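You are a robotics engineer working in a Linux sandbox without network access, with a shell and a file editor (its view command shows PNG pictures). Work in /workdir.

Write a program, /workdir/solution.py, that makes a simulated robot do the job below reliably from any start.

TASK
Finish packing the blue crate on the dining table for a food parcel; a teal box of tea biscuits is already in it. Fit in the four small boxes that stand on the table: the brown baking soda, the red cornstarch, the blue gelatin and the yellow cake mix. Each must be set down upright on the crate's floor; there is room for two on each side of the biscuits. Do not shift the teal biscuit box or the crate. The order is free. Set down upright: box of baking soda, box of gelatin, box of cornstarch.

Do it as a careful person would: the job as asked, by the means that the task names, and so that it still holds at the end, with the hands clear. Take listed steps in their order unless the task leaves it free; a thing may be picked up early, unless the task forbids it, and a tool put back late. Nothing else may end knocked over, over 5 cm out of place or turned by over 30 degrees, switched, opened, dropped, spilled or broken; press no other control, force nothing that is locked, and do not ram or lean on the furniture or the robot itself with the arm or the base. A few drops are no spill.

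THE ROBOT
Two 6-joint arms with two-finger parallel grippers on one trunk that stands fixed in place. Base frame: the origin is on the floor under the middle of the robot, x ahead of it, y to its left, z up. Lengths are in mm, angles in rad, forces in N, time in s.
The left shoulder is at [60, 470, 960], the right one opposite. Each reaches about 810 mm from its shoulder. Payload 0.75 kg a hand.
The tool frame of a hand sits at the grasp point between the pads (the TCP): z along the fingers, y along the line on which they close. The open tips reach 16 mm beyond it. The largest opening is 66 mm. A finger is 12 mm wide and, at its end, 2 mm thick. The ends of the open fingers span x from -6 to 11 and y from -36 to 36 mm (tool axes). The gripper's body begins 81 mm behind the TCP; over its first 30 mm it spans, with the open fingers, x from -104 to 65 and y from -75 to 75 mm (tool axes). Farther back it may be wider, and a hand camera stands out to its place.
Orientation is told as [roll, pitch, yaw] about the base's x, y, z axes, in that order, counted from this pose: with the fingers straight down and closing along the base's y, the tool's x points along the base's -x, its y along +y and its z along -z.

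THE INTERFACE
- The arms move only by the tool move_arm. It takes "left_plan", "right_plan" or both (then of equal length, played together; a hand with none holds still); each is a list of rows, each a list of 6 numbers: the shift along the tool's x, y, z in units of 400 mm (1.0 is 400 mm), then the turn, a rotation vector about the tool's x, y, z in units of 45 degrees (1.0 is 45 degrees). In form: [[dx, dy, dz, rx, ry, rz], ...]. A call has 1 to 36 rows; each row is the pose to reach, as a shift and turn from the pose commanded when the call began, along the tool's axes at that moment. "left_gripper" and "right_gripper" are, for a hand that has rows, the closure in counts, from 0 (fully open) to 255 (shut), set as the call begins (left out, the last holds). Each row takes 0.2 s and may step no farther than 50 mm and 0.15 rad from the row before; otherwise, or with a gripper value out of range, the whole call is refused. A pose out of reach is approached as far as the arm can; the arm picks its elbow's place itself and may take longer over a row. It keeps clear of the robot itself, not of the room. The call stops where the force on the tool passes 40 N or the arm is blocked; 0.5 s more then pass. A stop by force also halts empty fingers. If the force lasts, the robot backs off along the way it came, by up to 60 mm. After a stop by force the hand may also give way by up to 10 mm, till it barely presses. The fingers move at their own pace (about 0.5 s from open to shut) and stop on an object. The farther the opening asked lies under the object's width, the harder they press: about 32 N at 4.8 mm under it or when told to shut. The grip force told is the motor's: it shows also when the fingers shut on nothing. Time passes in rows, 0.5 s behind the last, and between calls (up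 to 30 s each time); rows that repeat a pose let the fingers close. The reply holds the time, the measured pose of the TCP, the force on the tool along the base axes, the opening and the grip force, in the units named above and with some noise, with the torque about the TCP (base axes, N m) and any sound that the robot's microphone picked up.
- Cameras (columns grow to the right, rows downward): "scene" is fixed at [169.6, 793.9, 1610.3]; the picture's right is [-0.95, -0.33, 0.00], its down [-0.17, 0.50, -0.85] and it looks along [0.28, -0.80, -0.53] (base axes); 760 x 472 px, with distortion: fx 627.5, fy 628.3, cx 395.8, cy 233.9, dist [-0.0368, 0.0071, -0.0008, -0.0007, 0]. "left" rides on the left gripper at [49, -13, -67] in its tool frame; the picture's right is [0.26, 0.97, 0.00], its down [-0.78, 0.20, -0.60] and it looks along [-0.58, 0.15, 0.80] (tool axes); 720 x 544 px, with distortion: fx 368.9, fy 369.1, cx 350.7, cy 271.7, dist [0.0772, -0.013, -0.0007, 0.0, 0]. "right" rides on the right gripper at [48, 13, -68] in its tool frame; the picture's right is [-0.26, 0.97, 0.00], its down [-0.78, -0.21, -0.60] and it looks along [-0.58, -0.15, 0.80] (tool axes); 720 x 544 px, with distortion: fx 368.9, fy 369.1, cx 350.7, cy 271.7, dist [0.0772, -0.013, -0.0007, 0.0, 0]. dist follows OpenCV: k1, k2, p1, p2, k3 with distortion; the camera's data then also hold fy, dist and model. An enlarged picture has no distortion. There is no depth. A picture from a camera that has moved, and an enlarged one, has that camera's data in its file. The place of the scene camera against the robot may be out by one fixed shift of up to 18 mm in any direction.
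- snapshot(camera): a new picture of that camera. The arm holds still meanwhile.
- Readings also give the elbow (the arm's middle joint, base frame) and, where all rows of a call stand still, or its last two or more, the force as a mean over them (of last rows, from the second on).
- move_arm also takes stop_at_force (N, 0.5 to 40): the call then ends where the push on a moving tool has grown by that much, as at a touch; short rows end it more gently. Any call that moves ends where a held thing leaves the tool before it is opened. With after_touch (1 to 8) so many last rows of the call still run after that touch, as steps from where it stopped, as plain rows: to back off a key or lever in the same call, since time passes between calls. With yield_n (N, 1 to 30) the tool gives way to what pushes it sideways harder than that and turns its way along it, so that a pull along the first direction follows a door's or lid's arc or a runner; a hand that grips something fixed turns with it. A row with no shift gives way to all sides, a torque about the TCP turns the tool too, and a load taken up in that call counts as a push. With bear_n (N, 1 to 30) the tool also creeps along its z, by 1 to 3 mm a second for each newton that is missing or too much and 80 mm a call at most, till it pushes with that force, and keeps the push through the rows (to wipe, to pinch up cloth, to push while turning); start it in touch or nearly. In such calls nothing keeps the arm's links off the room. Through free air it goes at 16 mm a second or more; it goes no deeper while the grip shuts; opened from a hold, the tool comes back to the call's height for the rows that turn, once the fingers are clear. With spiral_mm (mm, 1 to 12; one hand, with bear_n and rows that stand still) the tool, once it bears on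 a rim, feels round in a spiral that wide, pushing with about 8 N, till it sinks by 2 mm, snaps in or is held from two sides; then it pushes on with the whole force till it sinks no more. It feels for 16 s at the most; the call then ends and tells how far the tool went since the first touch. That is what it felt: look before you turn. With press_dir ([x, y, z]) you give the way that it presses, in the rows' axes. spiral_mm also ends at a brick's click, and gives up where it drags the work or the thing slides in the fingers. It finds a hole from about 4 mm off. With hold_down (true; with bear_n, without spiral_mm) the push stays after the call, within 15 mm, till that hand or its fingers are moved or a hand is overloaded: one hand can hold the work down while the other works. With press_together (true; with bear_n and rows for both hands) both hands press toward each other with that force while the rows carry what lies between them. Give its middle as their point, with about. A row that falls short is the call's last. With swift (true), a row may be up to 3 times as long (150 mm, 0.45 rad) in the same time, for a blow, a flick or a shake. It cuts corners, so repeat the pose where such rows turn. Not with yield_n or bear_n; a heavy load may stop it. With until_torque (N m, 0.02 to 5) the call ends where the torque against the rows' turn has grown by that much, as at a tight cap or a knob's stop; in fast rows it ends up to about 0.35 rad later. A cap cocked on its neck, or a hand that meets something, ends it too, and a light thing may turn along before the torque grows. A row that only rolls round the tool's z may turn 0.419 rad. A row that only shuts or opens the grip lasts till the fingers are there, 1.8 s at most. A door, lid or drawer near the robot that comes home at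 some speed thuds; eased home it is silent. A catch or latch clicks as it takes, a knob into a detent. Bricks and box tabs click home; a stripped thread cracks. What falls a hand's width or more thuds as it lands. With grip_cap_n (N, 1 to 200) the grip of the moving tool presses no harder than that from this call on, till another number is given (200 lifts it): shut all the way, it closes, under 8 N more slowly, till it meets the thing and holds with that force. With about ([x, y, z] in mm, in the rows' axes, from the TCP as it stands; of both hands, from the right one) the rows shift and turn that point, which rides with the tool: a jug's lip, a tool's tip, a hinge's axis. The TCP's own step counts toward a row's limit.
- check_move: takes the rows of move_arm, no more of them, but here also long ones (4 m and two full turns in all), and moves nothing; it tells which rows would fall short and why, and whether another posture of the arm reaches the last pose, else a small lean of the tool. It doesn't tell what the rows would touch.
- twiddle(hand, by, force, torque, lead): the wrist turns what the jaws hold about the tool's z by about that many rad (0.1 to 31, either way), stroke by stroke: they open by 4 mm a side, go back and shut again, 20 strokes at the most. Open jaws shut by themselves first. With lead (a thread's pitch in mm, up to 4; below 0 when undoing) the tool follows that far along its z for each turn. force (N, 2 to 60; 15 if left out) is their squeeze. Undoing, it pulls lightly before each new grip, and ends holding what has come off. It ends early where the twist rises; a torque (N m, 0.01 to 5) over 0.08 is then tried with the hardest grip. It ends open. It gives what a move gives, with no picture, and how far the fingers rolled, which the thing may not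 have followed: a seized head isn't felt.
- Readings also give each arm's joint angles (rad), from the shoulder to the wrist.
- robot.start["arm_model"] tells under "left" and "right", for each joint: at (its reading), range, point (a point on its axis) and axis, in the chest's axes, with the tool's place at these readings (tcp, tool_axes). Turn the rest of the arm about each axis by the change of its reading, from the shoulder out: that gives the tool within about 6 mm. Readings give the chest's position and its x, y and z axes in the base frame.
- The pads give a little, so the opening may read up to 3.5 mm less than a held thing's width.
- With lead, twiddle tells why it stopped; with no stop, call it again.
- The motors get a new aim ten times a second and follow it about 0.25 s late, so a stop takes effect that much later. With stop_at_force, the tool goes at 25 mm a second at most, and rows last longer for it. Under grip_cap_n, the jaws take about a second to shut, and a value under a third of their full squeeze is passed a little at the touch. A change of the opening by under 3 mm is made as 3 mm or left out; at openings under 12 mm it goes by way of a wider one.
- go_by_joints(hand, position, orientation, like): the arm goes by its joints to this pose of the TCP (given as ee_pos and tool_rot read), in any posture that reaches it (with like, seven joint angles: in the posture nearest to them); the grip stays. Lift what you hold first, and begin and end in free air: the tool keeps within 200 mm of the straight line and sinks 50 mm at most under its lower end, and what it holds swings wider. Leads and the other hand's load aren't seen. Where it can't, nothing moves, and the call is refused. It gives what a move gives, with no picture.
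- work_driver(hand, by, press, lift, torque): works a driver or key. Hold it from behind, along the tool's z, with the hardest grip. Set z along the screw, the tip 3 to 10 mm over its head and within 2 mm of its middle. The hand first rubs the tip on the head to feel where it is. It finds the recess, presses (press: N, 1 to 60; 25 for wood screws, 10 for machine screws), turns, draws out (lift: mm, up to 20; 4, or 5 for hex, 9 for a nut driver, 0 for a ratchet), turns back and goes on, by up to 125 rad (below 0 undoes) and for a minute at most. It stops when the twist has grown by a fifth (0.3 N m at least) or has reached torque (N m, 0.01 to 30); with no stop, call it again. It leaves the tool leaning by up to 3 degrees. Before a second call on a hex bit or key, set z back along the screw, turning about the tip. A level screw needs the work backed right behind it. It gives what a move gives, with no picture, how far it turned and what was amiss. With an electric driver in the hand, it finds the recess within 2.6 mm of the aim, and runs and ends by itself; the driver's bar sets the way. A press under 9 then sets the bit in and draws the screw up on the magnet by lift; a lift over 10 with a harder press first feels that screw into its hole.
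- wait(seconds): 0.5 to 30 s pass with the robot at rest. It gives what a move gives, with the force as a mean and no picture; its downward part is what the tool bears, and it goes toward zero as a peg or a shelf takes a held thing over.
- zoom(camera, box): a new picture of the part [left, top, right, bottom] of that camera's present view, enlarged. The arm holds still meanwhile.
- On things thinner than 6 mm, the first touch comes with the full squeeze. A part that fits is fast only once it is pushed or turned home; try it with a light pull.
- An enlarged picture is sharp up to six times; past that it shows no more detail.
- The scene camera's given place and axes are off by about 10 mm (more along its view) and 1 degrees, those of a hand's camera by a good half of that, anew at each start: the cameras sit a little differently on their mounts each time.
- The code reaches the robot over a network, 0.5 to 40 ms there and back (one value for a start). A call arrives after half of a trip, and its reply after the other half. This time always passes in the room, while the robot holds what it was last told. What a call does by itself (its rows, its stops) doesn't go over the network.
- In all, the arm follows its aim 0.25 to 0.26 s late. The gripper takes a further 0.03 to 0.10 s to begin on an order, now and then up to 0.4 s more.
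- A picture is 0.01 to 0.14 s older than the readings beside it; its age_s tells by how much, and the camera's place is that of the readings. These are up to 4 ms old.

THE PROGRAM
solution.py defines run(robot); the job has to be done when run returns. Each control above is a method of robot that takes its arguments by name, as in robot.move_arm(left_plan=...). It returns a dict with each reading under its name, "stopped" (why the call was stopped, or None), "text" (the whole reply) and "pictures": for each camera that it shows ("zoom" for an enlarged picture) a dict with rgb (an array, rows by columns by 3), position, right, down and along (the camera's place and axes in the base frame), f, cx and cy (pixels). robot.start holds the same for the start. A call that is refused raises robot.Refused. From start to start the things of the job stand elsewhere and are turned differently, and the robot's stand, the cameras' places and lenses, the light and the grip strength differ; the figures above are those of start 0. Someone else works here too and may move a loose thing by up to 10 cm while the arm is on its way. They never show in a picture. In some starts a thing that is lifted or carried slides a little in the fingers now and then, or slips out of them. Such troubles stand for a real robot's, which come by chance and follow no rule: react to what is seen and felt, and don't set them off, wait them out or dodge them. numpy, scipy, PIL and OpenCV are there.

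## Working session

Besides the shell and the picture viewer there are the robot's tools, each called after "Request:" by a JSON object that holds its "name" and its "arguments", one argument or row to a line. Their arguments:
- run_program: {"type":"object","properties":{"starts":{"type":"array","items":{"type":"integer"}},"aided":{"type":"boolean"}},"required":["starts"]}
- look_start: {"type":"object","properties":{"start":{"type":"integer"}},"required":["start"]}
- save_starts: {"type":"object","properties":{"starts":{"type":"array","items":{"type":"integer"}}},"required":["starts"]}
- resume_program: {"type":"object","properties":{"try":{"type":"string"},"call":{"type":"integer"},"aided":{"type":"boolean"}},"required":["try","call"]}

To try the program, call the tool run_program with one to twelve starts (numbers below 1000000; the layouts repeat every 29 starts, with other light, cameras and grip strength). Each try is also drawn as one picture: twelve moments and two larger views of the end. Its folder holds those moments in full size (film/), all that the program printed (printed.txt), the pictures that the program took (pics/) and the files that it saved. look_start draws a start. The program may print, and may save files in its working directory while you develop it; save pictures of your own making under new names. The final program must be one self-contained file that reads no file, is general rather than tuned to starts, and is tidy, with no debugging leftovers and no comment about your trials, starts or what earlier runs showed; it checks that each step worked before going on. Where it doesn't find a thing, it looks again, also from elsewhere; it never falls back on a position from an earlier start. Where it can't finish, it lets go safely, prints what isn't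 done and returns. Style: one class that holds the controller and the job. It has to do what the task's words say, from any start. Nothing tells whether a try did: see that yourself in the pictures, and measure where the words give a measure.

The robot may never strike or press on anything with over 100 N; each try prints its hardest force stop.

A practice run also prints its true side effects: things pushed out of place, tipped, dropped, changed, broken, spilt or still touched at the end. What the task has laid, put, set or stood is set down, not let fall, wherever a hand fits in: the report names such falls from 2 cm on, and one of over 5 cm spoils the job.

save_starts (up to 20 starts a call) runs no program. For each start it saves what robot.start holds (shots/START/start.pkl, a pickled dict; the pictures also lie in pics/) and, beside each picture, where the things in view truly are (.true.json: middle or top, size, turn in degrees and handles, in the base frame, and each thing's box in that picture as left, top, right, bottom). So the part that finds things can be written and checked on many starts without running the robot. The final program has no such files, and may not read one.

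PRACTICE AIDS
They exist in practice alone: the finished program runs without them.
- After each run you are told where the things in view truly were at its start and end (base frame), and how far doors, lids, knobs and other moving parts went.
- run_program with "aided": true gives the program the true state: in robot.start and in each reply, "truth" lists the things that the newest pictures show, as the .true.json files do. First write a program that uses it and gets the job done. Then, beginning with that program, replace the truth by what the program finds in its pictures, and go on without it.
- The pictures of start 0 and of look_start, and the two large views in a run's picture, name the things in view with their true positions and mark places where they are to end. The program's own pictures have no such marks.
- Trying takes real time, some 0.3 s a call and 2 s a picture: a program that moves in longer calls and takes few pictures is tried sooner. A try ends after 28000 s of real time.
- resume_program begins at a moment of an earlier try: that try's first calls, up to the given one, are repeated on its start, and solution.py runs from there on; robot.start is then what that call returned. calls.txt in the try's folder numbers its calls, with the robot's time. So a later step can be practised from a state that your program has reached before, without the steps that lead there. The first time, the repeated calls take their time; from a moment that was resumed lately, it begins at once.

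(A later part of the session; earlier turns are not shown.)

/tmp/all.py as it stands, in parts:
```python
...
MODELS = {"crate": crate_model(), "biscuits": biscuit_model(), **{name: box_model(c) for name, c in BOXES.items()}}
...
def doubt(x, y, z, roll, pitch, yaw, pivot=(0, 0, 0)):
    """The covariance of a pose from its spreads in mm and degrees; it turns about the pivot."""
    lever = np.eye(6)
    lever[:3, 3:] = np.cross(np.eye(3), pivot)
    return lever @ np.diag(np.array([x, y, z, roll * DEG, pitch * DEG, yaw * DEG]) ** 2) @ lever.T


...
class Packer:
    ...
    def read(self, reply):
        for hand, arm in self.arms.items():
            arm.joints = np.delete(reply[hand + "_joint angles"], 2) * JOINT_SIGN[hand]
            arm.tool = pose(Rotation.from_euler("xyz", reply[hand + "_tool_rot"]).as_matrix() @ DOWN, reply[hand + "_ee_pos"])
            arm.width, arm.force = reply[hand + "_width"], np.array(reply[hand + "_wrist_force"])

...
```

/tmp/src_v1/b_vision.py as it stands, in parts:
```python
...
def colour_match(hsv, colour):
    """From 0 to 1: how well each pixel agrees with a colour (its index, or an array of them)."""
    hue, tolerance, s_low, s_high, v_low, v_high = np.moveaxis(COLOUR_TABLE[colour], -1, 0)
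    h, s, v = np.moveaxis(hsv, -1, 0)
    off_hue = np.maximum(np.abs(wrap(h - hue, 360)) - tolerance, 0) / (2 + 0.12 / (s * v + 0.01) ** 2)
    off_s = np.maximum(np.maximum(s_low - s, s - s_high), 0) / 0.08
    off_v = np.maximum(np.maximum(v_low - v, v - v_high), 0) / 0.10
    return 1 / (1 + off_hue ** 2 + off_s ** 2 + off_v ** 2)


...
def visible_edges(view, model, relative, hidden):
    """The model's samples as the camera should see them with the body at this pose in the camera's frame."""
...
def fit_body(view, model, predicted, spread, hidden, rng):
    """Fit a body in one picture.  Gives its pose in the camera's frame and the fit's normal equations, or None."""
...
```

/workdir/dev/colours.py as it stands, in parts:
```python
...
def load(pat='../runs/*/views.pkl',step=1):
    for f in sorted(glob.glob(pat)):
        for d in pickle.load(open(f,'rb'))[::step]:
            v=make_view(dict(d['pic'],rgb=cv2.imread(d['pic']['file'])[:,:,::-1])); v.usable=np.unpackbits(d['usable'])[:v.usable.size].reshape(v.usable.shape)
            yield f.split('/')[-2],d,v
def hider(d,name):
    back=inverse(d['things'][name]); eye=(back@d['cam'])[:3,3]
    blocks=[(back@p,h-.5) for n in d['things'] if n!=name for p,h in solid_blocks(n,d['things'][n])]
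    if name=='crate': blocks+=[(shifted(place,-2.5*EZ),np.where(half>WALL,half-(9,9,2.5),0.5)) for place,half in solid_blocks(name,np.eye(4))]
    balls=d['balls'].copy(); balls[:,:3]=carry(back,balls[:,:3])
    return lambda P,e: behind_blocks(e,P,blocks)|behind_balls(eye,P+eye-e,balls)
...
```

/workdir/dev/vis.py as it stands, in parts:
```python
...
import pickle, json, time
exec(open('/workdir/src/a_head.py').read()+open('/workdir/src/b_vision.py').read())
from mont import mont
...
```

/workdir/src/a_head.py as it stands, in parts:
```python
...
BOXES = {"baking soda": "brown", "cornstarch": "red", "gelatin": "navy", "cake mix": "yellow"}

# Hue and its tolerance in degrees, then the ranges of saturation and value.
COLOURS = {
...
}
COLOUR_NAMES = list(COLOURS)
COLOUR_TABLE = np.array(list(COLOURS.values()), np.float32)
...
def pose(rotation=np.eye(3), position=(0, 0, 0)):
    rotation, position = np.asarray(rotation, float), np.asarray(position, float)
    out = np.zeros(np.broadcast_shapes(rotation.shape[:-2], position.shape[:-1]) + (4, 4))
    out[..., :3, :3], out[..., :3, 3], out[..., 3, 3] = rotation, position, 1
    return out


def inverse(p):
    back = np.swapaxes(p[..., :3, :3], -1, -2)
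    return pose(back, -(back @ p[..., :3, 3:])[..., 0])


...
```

View /tmp/m.png

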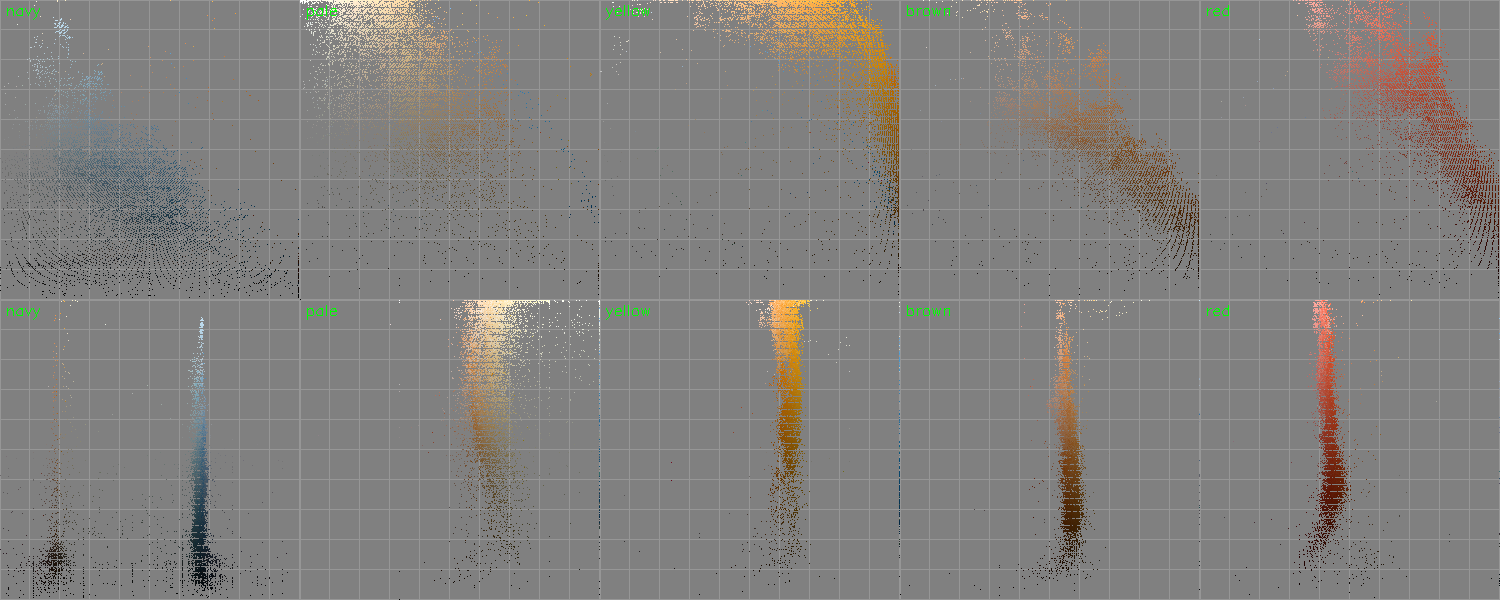

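```bash
cd /workdir; python - <<'EOF'
f='src/a_head.py'; s=open(f).read()
a=s.index("# Hue and its tolerance"); b=s.index("COLOUR_NAMES =")
s=s[:a]+'''# Hue and its tolerance in degrees, the ranges of saturation and value, and the value under which any tint will do.
COLOURS = {
    "brown": (26, 6, 0.22, 1.0, 0.15, 0.92, 0),
    "red": (8, 8, 0.30, 1.0, 0.20, 1.0, 0),
    "yellow": (37, 6, 0.38, 1.0, 0.40, 1.0, 0),
    "navy": (204, 14, 0.10, 0.75, 0.03, 0.72, 0.2),
    "pale": (42, 22, 0.0, 0.58, 0.40, 1.0, 0),
    "teal": (181, 9, 0.35, 1.0, 0.25, 1.0, 0),
    "blue": (207, 8, 0.42, 1.0, 0.15, 1.0, 0),
    "dark": (0, 180, 0.0, 1.0, 0.0, 0.40, 0),
    "any": (0, 180, 0.0, 1.0, 0.0, 1.0, 0),
}
'''+s[b:]
open(f,'w').write(s)
f='src/b_vision.py'; s=open(f).read()
s=s.replace("v_low, v_high = np.moveaxis","v_low, v_high, black = np.moveaxis")
s=s.replace("    return 1 / (1 + off_hue ** 2 + off_s ** 2 + off_v ** 2)","    return 1 / (1 + (off_hue ** 2 + off_s ** 2) * np.clip((v - black) / 0.15, 0, 1) ** 4 + off_v ** 2)")
open(f,'w').write(s)
EOF
cd dev; cat > t_col.py <<'EOF'
from colours import *
import lib,collections
T0=COLOUR_TABLE.copy(); variants={'old':{('navy',6):-1,('pale',3):.5,('pale',4):.42},'navy':{('pale',3):.5},'new':{},'pale65':{('pale',3):.65},'blue':{('blue',6):.15,('blue',4):.08,('blue',2):.35}}
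R=collections.defaultdict(list); rng=np.random.default_rng(0)
for k,(run,d,v) in enumerate(load(step=5)):
    if k%2!=int(sys.argv[1]): continue
    for n in [*BOXES,'crate']:
        rel=inverse(d['cam'])@d['things'][n]; h=hider(d,n); a=rng.uniform(0,7); other=rng.choice([b for b in BOXES if b!=n])
        if len(visible_edges(v,MODELS[n],rel,h).pixel)<60: continue
        for name,ch in variants.items():
            COLOUR_TABLE[:]=T0
            for (c,i),x in ch.items(): COLOUR_TABLE[COLOUR_NAMES.index(c),i]=x
            for kind,m,r,sp in (('true',n,rel,doubt(1.5,1.5,1,.5,.5,1)),('wrong',other,rel,doubt(4,4,1,.5,.5,4)),('off',n,rel@pose(position=(45*np.cos(a),45*np.sin(a),0)),doubt(4,4,1,.5,.5,4))):
                if n=='crate' and kind=='wrong': continue
                f=fit_body(v,MODELS[m],r,sp,h,np.random.default_rng(0))
                if f: R[kind,m,name].append(f.support)
pickle.dump(dict(R),open('/tmp/col%s.pkl'%sys.argv[1],'wb'))
EOF
timeout 570 python t_col.py 0 & timeout 570 python t_col.py 1; wait; python - <<'EOF'
import pickle,numpy as np
A,B=(pickle.load(open('/tmp/col%d.pkl'%i,'rb')) for i in (0,1))
for k in sorted(A,key=lambda k:k[:2]):
    x=A[k]+B[k]; print(k,len(x),np.percentile(x,[1,5,20,50] if k[0]=='true' else [50,80,95,99]).round(2))
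EOF
```

```text
('off', 'baking soda', 'old') 171 [0.28 0.37 0.46 0.53]
('off', 'baking soda', 'navy') 171 [0.28 0.38 0.46 0.53]
('off', 'baking soda', 'new') 171 [0.29 0.38 0.48 0.53]
('off', 'baking soda', 'pale65') 171 [0.29 0.39 0.47 0.53]
('off', 'baking soda', 'blue') 171 [0.29 0.38 0.48 0.53]
('off', 'cake mix', 'old') 165 [0.22 0.32 0.47 0.57]
('off', 'cake mix', 'navy') 165 [0.22 0.32 0.47 0.57]
('off', 'cake mix', 'new') 165 [0.22 0.33 0.48 0.61]
('off', 'cake mix', 'pale65') 165 [0.22 0.32 0.48 0.6 ]
('off', 'cake mix', 'blue') 165 [0.22 0.33 0.48 0.61]
('off', 'cornstarch', 'old') 141 [0.22 0.29 0.35 0.46]
('off', 'cornstarch', 'navy') 141 [0.22 0.29 0.35 0.46]
('off', 'cornstarch', 'new') 141 [0.22 0.29 0.37 0.48]
('off', 'cornstarch', 'pale65') 141 [0.23 0.31 0.4  0.49]
('off', 'cornstarch', 'blue') 141 [0.22 0.29 0.37 0.48]
('off', 'crate', 'old') 188 [0.29 0.41 0.52 0.59]
('off', 'crate', 'navy') 188 [0.29 0.41 0.52 0.59]
('off', 'crate', 'new') 188 [0.29 0.41 0.52 0.59]
('off', 'crate', 'pale65') 188 [0.29 0.41 0.52 0.59]
('off', 'crate', 'blue') 188 [0.3  0.42 0.53 0.6 ]
('off', 'gelatin', 'old') 155 [0.17 0.25 0.33 0.44]
('off', 'gelatin', 'navy') 155 [0.18 0.26 0.34 0.44]
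('off', 'gelatin', 'new') 154 [0.19 0.27 0.35 0.44]
('off', 'gelatin', 'pale65') 155 [0.19 0.28 0.34 0.44]
('off', 'gelatin', 'blue') 154 [0.19 0.27 0.35 0.44]
('true', 'baking soda', 'old') 171 [0.72 0.8  0.84 0.86]
('true', 'baking soda', 'navy') 171 [0.73 0.81 0.84 0.86]
('true', 'baking soda', 'new') 171 [0.75 0.81 0.85 0.87]
('true', 'baking soda', 'pale65') 171 [0.75 0.82 0.85 0.87]
('true', 'baking soda', 'blue') 171 [0.75 0.81 0.85 0.87]
('true', 'cake mix', 'old') 165 [0.13 0.76 0.81 0.86]
('true', 'cake mix', 'navy') 165 [0.13 0.76 0.81 0.86]
('true', 'cake mix', 'new') 165 [0.13 0.76 0.82 0.86]
('true', 'cake mix', 'pale65') 165 [0.13 0.76 0.82 0.86]
('true', 'cake mix', 'blue') 165 [0.13 0.76 0.82 0.86]
('true', 'cornstarch', 'old') 141 [0.76 0.78 0.83 0.87]
('true', 'cornstarch', 'navy') 141 [0.76 0.78 0.83 0.87]
('true', 'cornstarch', 'new') 141 [0.77 0.79 0.83 0.88]
('true', 'cornstarch', 'pale65') 141 [0.77 0.79 0.83 0.87]
('true', 'cornstarch', 'blue') 141 [0.77 0.79 0.83 0.88]
('true', 'crate', 'old') 189 [0.55 0.6  0.68 0.77]
('true', 'crate', 'navy') 189 [0.55 0.6  0.68 0.77]
('true', 'crate', 'new') 189 [0.55 0.6  0.68 0.77]
('true', 'crate', 'pale65') 189 [0.55 0.6  0.68 0.77]
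('true', 'crate', 'blue') 189 [0.6  0.65 0.71 0.79]
('true', 'gelatin', 'old') 155 [0.51 0.57 0.76 0.84]
('true', 'gelatin', 'navy') 155 [0.66 0.72 0.8  0.85]
('true', 'gelatin', 'new') 155 [0.66 0.74 0.8  0.86]
('true', 'gelatin', 'pale65') 155 [0.66 0.74 0.8  0.86]
('true', 'gelatin', 'blue') 155 [0.66 0.74 0.8  0.86]
('wrong', np.str_('baking soda'), 'old') 147 [0.51 0.67 0.78 0.82]
('wrong', np.str_('baking soda'), 'navy') 147 [0.51 0.67 0.78 0.82]
('wrong', np.str_('baking soda'), 'new') 147 [0.51 0.68 0.79 0.83]
('wrong', np.str_('baking soda'), 'pale65') 147 [0.51 0.68 0.8  0.83]
('wrong', np.str_('baking soda'), 'blue') 147 [0.51 0.68 0.79 0.83]
('wrong', np.str_('cake mix'), 'old') 179 [0.42 0.73 0.81 0.85]
('wrong', np.str_('cake mix'), 'navy') 179 [0.42 0.73 0.81 0.85]
('wrong', np.str_('cake mix'), 'new') 179 [0.44 0.73 0.81 0.85]
('wrong', np.str_('cake mix'), 'pale65') 179 [0.45 0.73 0.81 0.85]
('wrong', np.str_('cake mix'), 'blue') 179 [0.44 0.73 0.81 0.85]
('wrong', np.str_('cornstarch'), 'old') 161 [0.37 0.48 0.58 0.64]
('wrong', np.str_('cornstarch'), 'navy') 161 [0.37 0.48 0.59 0.64]
('wrong', np.str_('cornstarch'), 'new') 161 [0.38 0.48 0.61 0.63]
('wrong', np.str_('cornstarch'), 'pale65') 161 [0.38 0.49 0.61 0.63]
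('wrong', np.str_('cornstarch'), 'blue') 161 [0.38 0.48 0.61 0.63]
('wrong', np.str_('gelatin'), 'old') 145 [0.2  0.28 0.35 0.45]
('wrong', np.str_('gelatin'), 'navy') 145 [0.22 0.3  0.41 0.55]
('wrong', np.str_('gelatin'), 'new') 145 [0.22 0.3  0.41 0.56]
('wrong', np.str_('gelatin'), 'pale65') 145 [0.22 0.3  0.41 0.56]
('wrong', np.str_('gelatin'), 'blue') 145 [0.22 0.3  0.41 0.56]
```

```bash
cd /workdir; sed -i 's/"blue": (207, 8, 0.42, 1.0, 0.15, 1.0, 0),/"blue": (207, 8, 0.35, 1.0, 0.08, 1.0, 0.15),/' src/a_head.py; python - <<'EOF'
import pickle,glob
for f in sorted(glob.glob('/workdir/runs/*/calls.pkl')):
    c=pickle.load(open(f,'rb')); last={}; ev=[]
    for i,x in enumerate(c):
        if len(x)<3 or not isinstance(x[2],dict): continue
        if 'left the tool' in (x[2].get('stopped') or ''):
            h='left' if 'left_plan' in x[1] else 'right'; ev.append((i,[round(a) for a in x[2][h+'_ee_pos']]))
        for t in x[2].get('truth') or []: last[t['name']]=t
    bad=[(n,t['centre'],t.get('tilt')) for n,t in last.items() if 'box' in n and t.get('tilt',0)>10]
    if ev or bad: print(f.split('/')[-2],ev,bad)
EOF
cat dev/slips.py | head -30
```

```text
007_start3 [(100, [473, -420, 993])] []
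009_start10 [] [('box of cake mix', [512.0, 151.0, 797.0], 90)]
009_start5 [(71, [576, -349, 925]), (133, [575, -342, 976]), (155, [567, -347, 976])] []
009_start9 [(167, [466, 91, 940])] []
013_start50 [(46, [473, -268, 967])] []
013_start55 [(186, [599, 182, 910])] []
014_start69 [(183, [596, 127, 906])] []
import pickle,glob,re,sys
import numpy as np
np.set_printoptions(precision=0,suppress=True,linewidth=200)
for d in sorted(sum((glob.glob('runs/%s_start*'%a) for a in sys.argv[1:]),[])):
    C=pickle.load(open(d+'/calls.pkl','rb')); L=open(d+'/log.txt').read().split('\n')
    grips=[]; name=None
    for l in L:
        m=re.match(r'\s*(\d+) CHOOSE  (\w+)',l)
        if m: name=m.group(2)
        m=re.match(r'\s*(\d+)  fingers (\w+) 0 ',l)
        if m: grips.append((int(m.group(1)),m.group(2),name))
    for n,c in enumerate(C):
        if 'left the tool' in (c[2].get('stopped') or ''):
            k=max(i for i,g in enumerate(grips) if g[0]<n); g,h,name=grips[k]
            a,b=C[g][2],c[2]
            P=[np.array(x[2][h+'_ee_pos']) for x in C[g:n+1] if h+'_ee_pos' in x[2]]
            after=[t for x in C[n+1:n+12] for t in (x[2].get('truth') or []) if name in t['name']]
            print(d[5:],'grip#',k,name,'call',n,'dt %.1f'%(b['time_s']-a['time_s']),'t %.0f'%b['time_s'],'moved',P[-1]-P[0],'row',c[2]['stopped'][11:18],len(c[1][h+'_plan']),'at',P[-1],'->',after[0]['centre'] if after else None)
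```

```bash
cd /workdir; cat > dev/moved.py <<'EOF'
import pickle,glob,sys,numpy as np
n=0
for f in sorted(glob.glob('/workdir/runs/%s/calls.pkl'%sys.argv[1])):
    c=pickle.load(open(f,'rb')); last={}; n+=1
    P={h:[] for h in('left','right')}
    for i,x in enumerate(c):
        if len(x)<3: continue
        for h in P: P[h].append(x[2].get(h+'_ee_pos') or (P[h][-1] if P[h] else [0,0,0]))
        for t in x[2].get('truth') or []:
            if 'centre' not in t or 'leaf' in t['name']: continue
            if t['name'] in last:
                j,u=last[t['name']]; d=np.array(t['centre'])-u['centre']
                if np.abs(d).max()>1.5:
                    near=min(np.linalg.norm(np.array(P[h][j:i+1])-u['centre'],axis=1).min() for h in P)
                    if near>62 or 'crate' in t['name'] or 'bisc' in t['name']: print(f.split('/')[-2],j,i,t['name'],u['centre'],d,'near %.0f'%near)
            last[t['name']]=(i,t)
print(n)
EOF
python dev/moved.py '*'
```

```text
009_start0 30 31 box of baking soda [757.0, -353.0, 825.0] [-5.  1.  1.] near 66
009_start0 31 32 box of baking soda [752.0, -352.0, 826.0] [2. 3. 9.] near 66
009_start0 32 33 box of baking soda [754.0, -349.0, 835.0] [-1. -1. -2.] near 65
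009_start0 34 35 box of baking soda [751.0, -351.0, 828.0] [-1.  0. -2.] near 65
009_start0 244 245 box of baking soda [736.0, -361.0, 825.0] [-5.  0.  3.] near 63
009_start0 245 246 box of baking soda [731.0, -361.0, 828.0] [ 4.  1. 18.] near 63
009_start0 249 250 box of baking soda [735.0, -360.0, 846.0] [-31. 123. 105.] near 63
009_start1 108 109 box of cake mix [461.0, 134.0, 825.0] [-1. -2.  0.] near 64
009_start1 109 110 box of cake mix [460.0, 132.0, 825.0] [-2.  3.  4.] near 65
009_start1 110 111 box of cake mix [458.0, 135.0, 829.0] [2. 0. 2.] near 65
009_start1 111 112 box of cake mix [460.0, 135.0, 831.0] [-3. -1.  0.] near 64
009_start1 112 113 box of cake mix [457.0, 134.0, 831.0] [-2.  2. -6.] near 64
009_start1 208 209 box of cornstarch [472.0, -318.0, 825.0] [2. 0. 0.] near 64
009_start1 209 210 box of cornstarch [474.0, -318.0, 825.0] [-3.  0. 21.] near 64
009_start1 214 215 box of cornstarch [471.0, -319.0, 847.0] [ 84. 114. 153.] near 64
009_start1 215 216 box of cornstarch [555.0, -205.0, 1000.0] [81. 97. 18.] near 62
009_start1 403 404 box of gelatin [507.0, -40.0, 842.0] [-1. -2.  0.] near 62
009_start11 127 128 box of cake mix [506.0, 146.0, 826.0] [ 2. -2. -1.] near 99
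009_start5 71 72 box of baking soda [581.0, -355.0, 827.0] [-2. -6. -2.] near 98
009_start7 25 26 box of baking soda [674.0, -316.0, 825.0] [3. 1. 0.] near 68
009_start7 26 27 box of baking soda [677.0, -315.0, 825.0] [-4. -3. 19.] near 68
009_start7 30 31 box of baking soda [673.0, -318.0, 844.0] [  4.   4. 100.] near 68
009_start7 32 33 box of baking soda [678.0, -313.0, 933.0] [1. 1. 7.] near 67
009_start7 33 34 box of baking soda [679.0, -312.0, 940.0] [27. 40. 15.] near 67
009_start7 34 35 box of baking soda [706.0, -272.0, 955.0] [16. 45.  2.] near 63
009_start7 35 36 box of baking soda [722.0, -227.0, 957.0] [-25.  24.  -3.] near 64
009_start9 30 31 box of cake mix [425.0, 114.0, 825.0] [ -8. -11.  24.] near 74
009_start9 31 32 box of cake mix [417.0, 103.0, 849.0] [ -9. -18.  -1.] near 74
009_start9 35 36 box of cake mix [408.0, 85.0, 848.0] [  1.   2. -10.] near 68
009_start9 36 37 box of cake mix [409.0, 87.0, 838.0] [-5.  1. -3.] near 76
009_start9 37 38 box of cake mix [404.0, 88.0, 835.0] [5. 1. 4.] near 79
009_start9 44 45 box of cake mix [409.0, 88.0, 839.0] [-1.  1. 10.] near 79
009_start9 45 46 box of cake mix [408.0, 89.0, 849.0] [-2.  0. -1.] near 78
009_start9 49 50 box of cake mix [406.0, 89.0, 848.0] [ 2.  1. -7.] near 71
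009_start9 50 51 box of cake mix [408.0, 90.0, 841.0] [-3. -3.  3.] near 78
009_start9 51 52 box of cake mix [405.0, 87.0, 844.0] [ 3. -1. -1.] near 77
009_start9 52 53 box of cake mix [408.0, 86.0, 843.0] [-3.  4.  0.] near 78
009_start9 53 54 box of cake mix [405.0, 90.0, 843.0] [ 0. -4. -2.] near 77
009_start9 57 58 box of cake mix [405.0, 86.0, 841.0] [ 2.  1. -3.] near 75
009_start9 58 59 box of cake mix [407.0, 87.0, 838.0] [-3.  3. -3.] near 76
009_start9 59 60 box of cake mix [404.0, 90.0, 835.0] [ 4. -4.  0.] near 79
009_start9 60 61 box of cake mix [408.0, 86.0, 835.0] [-4.  3. -3.] near 76
009_start9 61 62 box of cake mix [404.0, 89.0, 832.0] [2. 0. 5.] near 79
009_start9 62 63 box of cake mix [406.0, 89.0, 837.0] [  0.  -3. -12.] near 67
009_start9 164 165 box of gelatin [602.0, 71.0, 826.0] [-110.   10.   20.] near 78
009_start9 165 166 box of gelatin [492.0, 81.0, 846.0] [-16.   1.  -1.] near 84
009_start9 166 167 box of gelatin [476.0, 82.0, 845.0] [ -7.  -1. -20.] near 86
011_start0 27 28 box of baking soda [757.0, -353.0, 825.0] [-104.   35.    0.] near 64
011_start10 165 166 box of gelatin [675.0, 97.0, 959.0] [ -21. -109.    0.] near 62
011_start10 172 173 box of gelatin [651.0, -14.0, 925.0] [5. 2. 6.] near 64
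011_start10 176 177 box of gelatin [650.0, -16.0, 901.0] [5. 2. 2.] near 64
011_start10 178 179 box of gelatin [651.0, -13.0, 893.0] [4. 0. 7.] near 63
011_start25 152 153 box of cake mix [652.0, -159.0, 996.0] [3. 1. 4.] near 62
011_start25 155 156 box of cake mix [655.0, -161.0, 934.0] [-1.  3. -1.] near 63
011_start25 281 282 box of cornstarch [506.0, -151.0, 829.0] [0. 2. 0.] near 187
012_start14 26 27 box of cake mix [534.0, 121.0, 825.0] [ 4. -1.  1.] near 77
012_start14 27 28 box of cake mix [538.0, 120.0, 826.0] [-3.  3. 18.] near 75
012_start14 28 29 box of cake mix [535.0, 123.0, 844.0] [ 4. -3.  6.] near 76
012_start14 33 34 box of cake mix [539.0, 120.0, 851.0] [-14. -59.  16.] near 76
012_start14 34 35 box of cake mix [525.0, 61.0, 867.0] [-11. -29. 100.] near 68
012_start14 210 211 box of gelatin [506.0, -63.0, 842.0] [ 0.  1. -6.] near 62
012_start14 211 212 box of gelatin [506.0, -62.0, 836.0] [ 1. -2.  4.] near 68
012_start14 214 215 box of gelatin [507.0, -63.0, 830.0] [ 1. -2. -1.] near 67
012_start18 145 146 box of baking soda [657.0, -281.0, 826.0] [ 2. -1. -1.] near 67
012_start19 26 27 box of cake mix [557.0, 257.0, 825.0] [-3.  1. 19.] near 67
012_start19 27 28 box of cake mix [554.0, 258.0, 844.0] [ 4. -2.  6.] near 67
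012_start19 32 33 box of cake mix [558.0, 256.0, 851.0] [ 30. -85. 103.] near 67
012_start19 33 34 box of cake mix [588.0, 171.0, 954.0] [  61. -156.    4.] near 66
012_start19 45 46 box of cake mix [652.0, 11.0, 838.0] [ 3.  4. -2.] near 62
012_start19 46 47 box of cake mix [655.0, 15.0, 836.0] [ 2. -1.  5.] near 63
012_start19 48 49 box of cake mix [655.0, 10.0, 841.0] [ 0.  2. -1.] near 62
012_start19 104 105 box of gelatin [648.0, 218.0, 826.0] [ 2. -1.  2.] near 78
012_start19 105 106 box of gelatin [650.0, 217.0, 828.0] [ 0.  3. -3.] near 76
012_start19 249 250 box of baking soda [506.0, -11.0, 834.0] [0. 3. 5.] near 62
012_start25 110 111 box of baking soda [646.0, -441.0, 825.0] [ 3. -1.  0.] near 65
012_start27 88 89 box of cake mix [484.0, 87.0, 825.0] [-2.  1. 23.] near 62
012_start28 156 157 box of gelatin [601.0, -87.0, 843.0] [-1.  0. -5.] near 62
012_start7 24 25 box of baking soda [674.0, -316.0, 825.0] [7. 2. 1.] near 72
012_start7 25 26 box of baking soda [681.0, -314.0, 826.0] [-103.   -2.   -1.] near 72
013_start50 125 126 box of baking soda [598.0, -241.0, 945.0] [ 2. 75.  9.] near 63
013_start52 42 43 box of cornstarch [533.0, -276.0, 825.0] [-3.  0. 19.] near 69
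013_start52 43 44 box of cornstarch [530.0, -276.0, 844.0] [2. 1. 6.] near 70
013_start52 48 49 box of cornstarch [532.0, -275.0, 850.0] [41. 91. 98.] near 70
013_start52 49 50 box of cornstarch [573.0, -184.0, 948.0] [ 76. 168.   1.] near 72
013_start52 56 57 box of cornstarch [654.0, -16.0, 839.0] [1. 3. 7.] near 68
013_start52 60 61 box of cornstarch [655.0, -13.0, 846.0] [ 1. -1. -5.] near 64
013_start52 61 62 box of cornstarch [656.0, -14.0, 841.0] [-4.  2. -2.] near 66
013_start52 177 178 box of gelatin [626.0, 64.0, 1000.0] [-117.  -49.  -41.] near 62
013_start52 184 185 box of gelatin [509.0, 15.0, 958.0] [-3. -4. -6.] near 66
013_start52 185 186 box of gelatin [506.0, 11.0, 952.0] [-3.  1. -5.] near 64
013_start52 189 190 box of gelatin [503.0, 12.0, 947.0] [ 2.  0. -2.] near 66
013_start52 196 197 box of gelatin [507.0, 9.0, 842.0] [ 0.  2. -1.] near 67
013_start55 160 161 box of gelatin [600.0, 170.0, 826.0] [ 0.  2. -1.] near 82
013_start55 185 186 box of gelatin [597.0, 171.0, 825.0] [ 0. -4.  1.] near 85
013_start55 187 188 box of gelatin [597.0, 166.0, 826.0] [ 0.  5. -1.] near 86
013_start62 44 45 box of baking soda [601.0, -47.0, 840.0] [3. 3. 5.] near 62
013_start64 76 77 box of cornstarch [482.0, -363.0, 826.0] [-2. -1. -1.] near 71
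013_start65 138 139 box of baking soda [674.0, -316.0, 825.0] [4. 3. 0.] near 71
013_start65 139 140 box of baking soda [678.0, -313.0, 825.0] [-77.   1.   3.] near 73
013_start65 141 142 box of baking soda [601.0, -312.0, 829.0] [ 3.  0. -3.] near 64
014_start68 161 162 box of gelatin [636.0, 145.0, 865.0] [-63. -48.  65.] near 63
014_start68 162 163 box of gelatin [573.0, 97.0, 930.0] [-71. -83.  28.] near 62
014_start69 111 112 box of cake mix [517.0, 246.0, 825.0] [-3.  2. 17.] near 63
014_start69 112 113 box of cake mix [514.0, 248.0, 842.0] [ 3. -2.  9.] near 64
014_start69 117 118 box of cake mix [518.0, 246.0, 852.0] [  -7. -164.   97.] near 64
014_start69 225 226 box of gelatin [507.0, 11.0, 843.0] [ 0.  2. -3.] near 69
014_start69 226 227 box of gelatin [507.0, 13.0, 840.0] [-1. -4.  1.] near 72
014_start70 45 46 box of cornstarch [604.0, -52.0, 837.0] [-1.  4.  1.] near 63
014_start71 103 104 box of gelatin [602.0, 220.0, 825.0] [ 2. -1.  0.] near 86
014_start71 134 135 box of gelatin [621.0, 149.0, 940.0] [  28. -133.    6.] near 65
014_start71 141 142 box of gelatin [649.0, 15.0, 946.0] [-1. -1.  7.] near 67
014_start71 142 143 box of gelatin [648.0, 14.0, 953.0] [0. 1. 2.] near 67
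014_start71 147 148 box of gelatin [653.0, 13.0, 942.0] [ 1. -1. -3.] near 63
014_start71 150 151 box of gelatin [652.0, 14.0, 838.0] [ 2. -2.  4.] near 67
014_start71 302 303 box of cornstarch [505.0, -12.0, 898.0] [1. 3. 2.] near 62
014_start72 39 40 box of cake mix [534.0, 121.0, 825.0] [ 3. -1.  1.] near 77
014_start72 40 41 box of cake mix [537.0, 120.0, 826.0] [ 0.  3. 18.] near 75
014_start72 45 46 box of cake mix [537.0, 123.0, 845.0] [ 17. -72.  82.] near 75
014_start72 46 47 box of cake mix [554.0, 51.0, 927.0] [ -7. -59.  44.] near 71
014_start72 83 84 box of cake mix [507.0, -44.0, 829.0] [-3.  0.  0.] near 62
014_start72 169 170 box of cornstarch [653.0, -160.0, 840.0] [-3. -1. 93.] near 62
014_start72 170 171 box of cornstarch [650.0, -161.0, 933.0] [-3. -1. -1.] near 68
014_start72 174 175 box of cornstarch [647.0, -162.0, 932.0] [ 6. -1.  9.] near 69
014_start72 175 176 box of cornstarch [653.0, -163.0, 941.0] [ 1.  0. -4.] near 65
014_start72 176 177 box of cornstarch [654.0, -163.0, 937.0] [-1.  4.  0.] near 69
014_start72 182 183 box of cornstarch [654.0, -159.0, 845.0] [ 1. -1. -5.] near 64
014_start74 126 127 box of cornstarch [601.0, -192.0, 935.0] [3. 3. 3.] near 65
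014_start76 64 65 box of cake mix [512.0, 64.0, 825.0] [ 0.  1. 20.] near 63
014_start76 69 70 box of cake mix [512.0, 65.0, 846.0] [ 36. -47. 108.] near 62
014_start76 108 109 box of cornstarch [540.0, -423.0, 840.0] [1. 1. 2.] near 63
014_start76 109 110 box of cornstarch [541.0, -422.0, 842.0] [ 52. 121.  12.] near 63
014_start76 110 111 box of cornstarch [593.0, -301.0, 854.0] [ 53. 140.  93.] near 68
014_start76 116 117 box of cornstarch [656.0, -160.0, 902.0] [-1. -1. -2.] near 62
014_start76 121 122 box of cornstarch [654.0, -161.0, 843.0] [ 0.  1. -3.] near 63
014_start76 228 229 box of gelatin [506.0, -65.0, 842.0] [  1.   2. 152.] near 62
014_start76 237 238 box of gelatin [503.0, -64.0, 933.0] [1. 1. 3.] near 63
014_start77 25 26 box of cake mix [557.0, 257.0, 825.0] [-3.  1. 19.] near 68
014_start77 26 27 box of cake mix [554.0, 258.0, 844.0] [ 2. -1.  5.] near 68
014_start77 31 32 box of cake mix [556.0, 257.0, 850.0] [ 34. -88. 106.] near 68
014_start77 32 33 box of cake mix [590.0, 169.0, 956.0] [  62. -158.    1.] near 68
014_start77 37 38 box of cake mix [653.0, 10.0, 941.0] [ 1.  2. -2.] near 67
014_start77 39 40 box of cake mix [657.0, 14.0, 902.0] [-4. -3. -3.] near 64
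014_start77 44 45 box of cake mix [654.0, 11.0, 845.0] [ 0.  2. -8.] near 62
53
```

```bash
cd /workdir; ls; ls src dev; wc -l src/*.py; cat src/a_head.py
```

```text
dev
layouts.txt
pics
runs
shots
solution.py
src
start0
dev:
build.py
cal.pkl
cal1.py
cal2.pkl
cal2.py
colours.py
cols.pkl
cols2.pkl
exp_grip.py
exp_joint.py
exp_stop.py
faces.pkl
fing.py
fing2.py
fitbb.py
grips.py
head.py
kin.py
lay.py
lib.py
lifts.py
logger.py
mont.py
moved.py
rect.py
replay.py
scenecams.pkl
slips.py
stats.py
supp.py
t1.py
t2.py
t3.py
t4.py
t5.py
t_cmd.py
t_col.py
t_det.py
t_plan.py
t_sing.py
t_why.py
t_why2.py
t_why3.py
torq.py
util.py
vis.py

src:
a_head.py
b_vision.py
c_arm.py
d_plan.py
e_filter.py
f_job.py
  120 src/a_head.py
  326 src/b_vision.py
  125 src/c_arm.py
  258 src/d_plan.py
  242 src/e_filter.py
  383 src/f_job.py
 1454 total
"""Pack four small boxes upright into the blue crate, two on each side of the biscuits.

The arm's readings and the cameras' given places are too rough for the few millimetres of room in the crate.  So the
edges of the crate, the boxes and the fingers are fitted in every picture, and one Kalman filter keeps the places of
the things together with the errors of the arms and cameras.  All moves are planned and corrected in that estimate.

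Lengths are in mm, angles in rad, poses are 4 x 4 matrices in the base frame.
"""
import contextlib
import functools
import itertools
from types import SimpleNamespace as Record

import cv2
import numpy as np
from scipy.spatial import ConvexHull
from scipy.spatial.transform import Rotation

DEG = np.pi / 180
EX, EY, EZ = np.eye(3)
HANDS = ("left", "right")
OTHER = dict(zip(HANDS, HANDS[::-1]))
CAMERAS = ("scene", *HANDS)

# The things: half sizes, and the colours of their print.
BOX = np.array([42.5, 22.5, 70.0])
CRATE = np.array([130.0, 100.0, 50.0])
BISCUITS = np.array([22.5, 75.0, 35.0])
WALL = 4.0
TABLE_HEIGHT = 755.0
BOXES = {"baking soda": "brown", "cornstarch": "red", "gelatin": "navy", "cake mix": "yellow"}

# Hue and its tolerance in degrees, the ranges of saturation and value, and the value under which any tint will do.
COLOURS = {
    "brown": (26, 6, 0.22, 1.0, 0.15, 0.92, 0),
    "red": (8, 8, 0.30, 1.0, 0.20, 1.0, 0),
    "yellow": (37, 6, 0.38, 1.0, 0.40, 1.0, 0),
    "navy": (204, 14, 0.10, 0.75, 0.03, 0.72, 0.2),
    "pale": (42, 22, 0.0, 0.58, 0.40, 1.0, 0),
    "teal": (181, 9, 0.35, 1.0, 0.25, 1.0, 0),
    "blue": (207, 8, 0.35, 1.0, 0.08, 1.0, 0.15),
    "dark": (0, 180, 0.0, 1.0, 0.0, 0.40, 0),
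    "any": (0, 180, 0.0, 1.0, 0.0, 1.0, 0),
}
COLOUR_NAMES = list(COLOURS)
COLOUR_TABLE = np.array(list(COLOURS.values()), np.float32)
PALE, ANY = COLOUR_NAMES.index("pale"), COLOUR_NAMES.index("any")


# ---------------------------------------------------------------------------------------------------------------------
# Poses


def turn(axis, angle):
    """Rotation matrices about the x, y or z axis (0, 1, 2), for one angle or an array of them."""
    angle = np.asarray(angle, float)
    i, j = (axis + 1) % 3, (axis + 2) % 3
    out = np.zeros(angle.shape + (3, 3))
    out[..., axis, axis] = 1
    out[..., i, i] = out[..., j, j] = np.cos(angle)
    out[..., j, i] = np.sin(angle)
    out[..., i, j] = -np.sin(angle)
    return out


def pose(rotation=np.eye(3), position=(0, 0, 0)):
    rotation, position = np.asarray(rotation, float), np.asarray(position, float)
    out = np.zeros(np.broadcast_shapes(rotation.shape[:-2], position.shape[:-1]) + (4, 4))
    out[..., :3, :3], out[..., :3, 3], out[..., 3, 3] = rotation, position, 1
    return out


def inverse(p):
    back = np.swapaxes(p[..., :3, :3], -1, -2)
    return pose(back, -(back @ p[..., :3, 3:])[..., 0])


def shifted(p, shift):
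    return pose(p[..., :3, :3], p[..., :3, 3] + shift)


def step_pose(step):
    """The pose of a shift and a rotation vector."""
    return pose(Rotation.from_rotvec(step[..., 3:]).as_matrix(), step[..., :3])


def pose_step(p):
    return np.concatenate([p[..., :3, 3], Rotation.from_matrix(p[..., :3, :3]).as_rotvec()], -1)


def carry(p, points):
    """Points (n x 3) of a frame, in the frame that its pose or poses are given in."""
    return points @ np.swapaxes(p[..., :3, :3], -1, -2) + p[..., None, :3, 3]


def blend(start, end, shares):
    """Poses on the straight way from one pose to another."""
    step = np.asarray(shares)[:, None] * pose_step(inverse(start) @ end)
    return start @ step_pose(step)


def unit(v):
    return v / (np.linalg.norm(v, axis=-1, keepdims=True) + 1e-9)


def wrap(angle, period=2 * np.pi):
    return (angle + period / 2) % period - period / 2


def yaw_of(p):
    return np.arctan2(p[..., 1, 0], p[..., 0, 0])


def tilt_of(p):
    return np.arccos(np.clip(p[..., 2, 2], -1, 1))


def corners(half):
    return np.array(list(itertools.product((-1, 1), repeat=3))) * half
```

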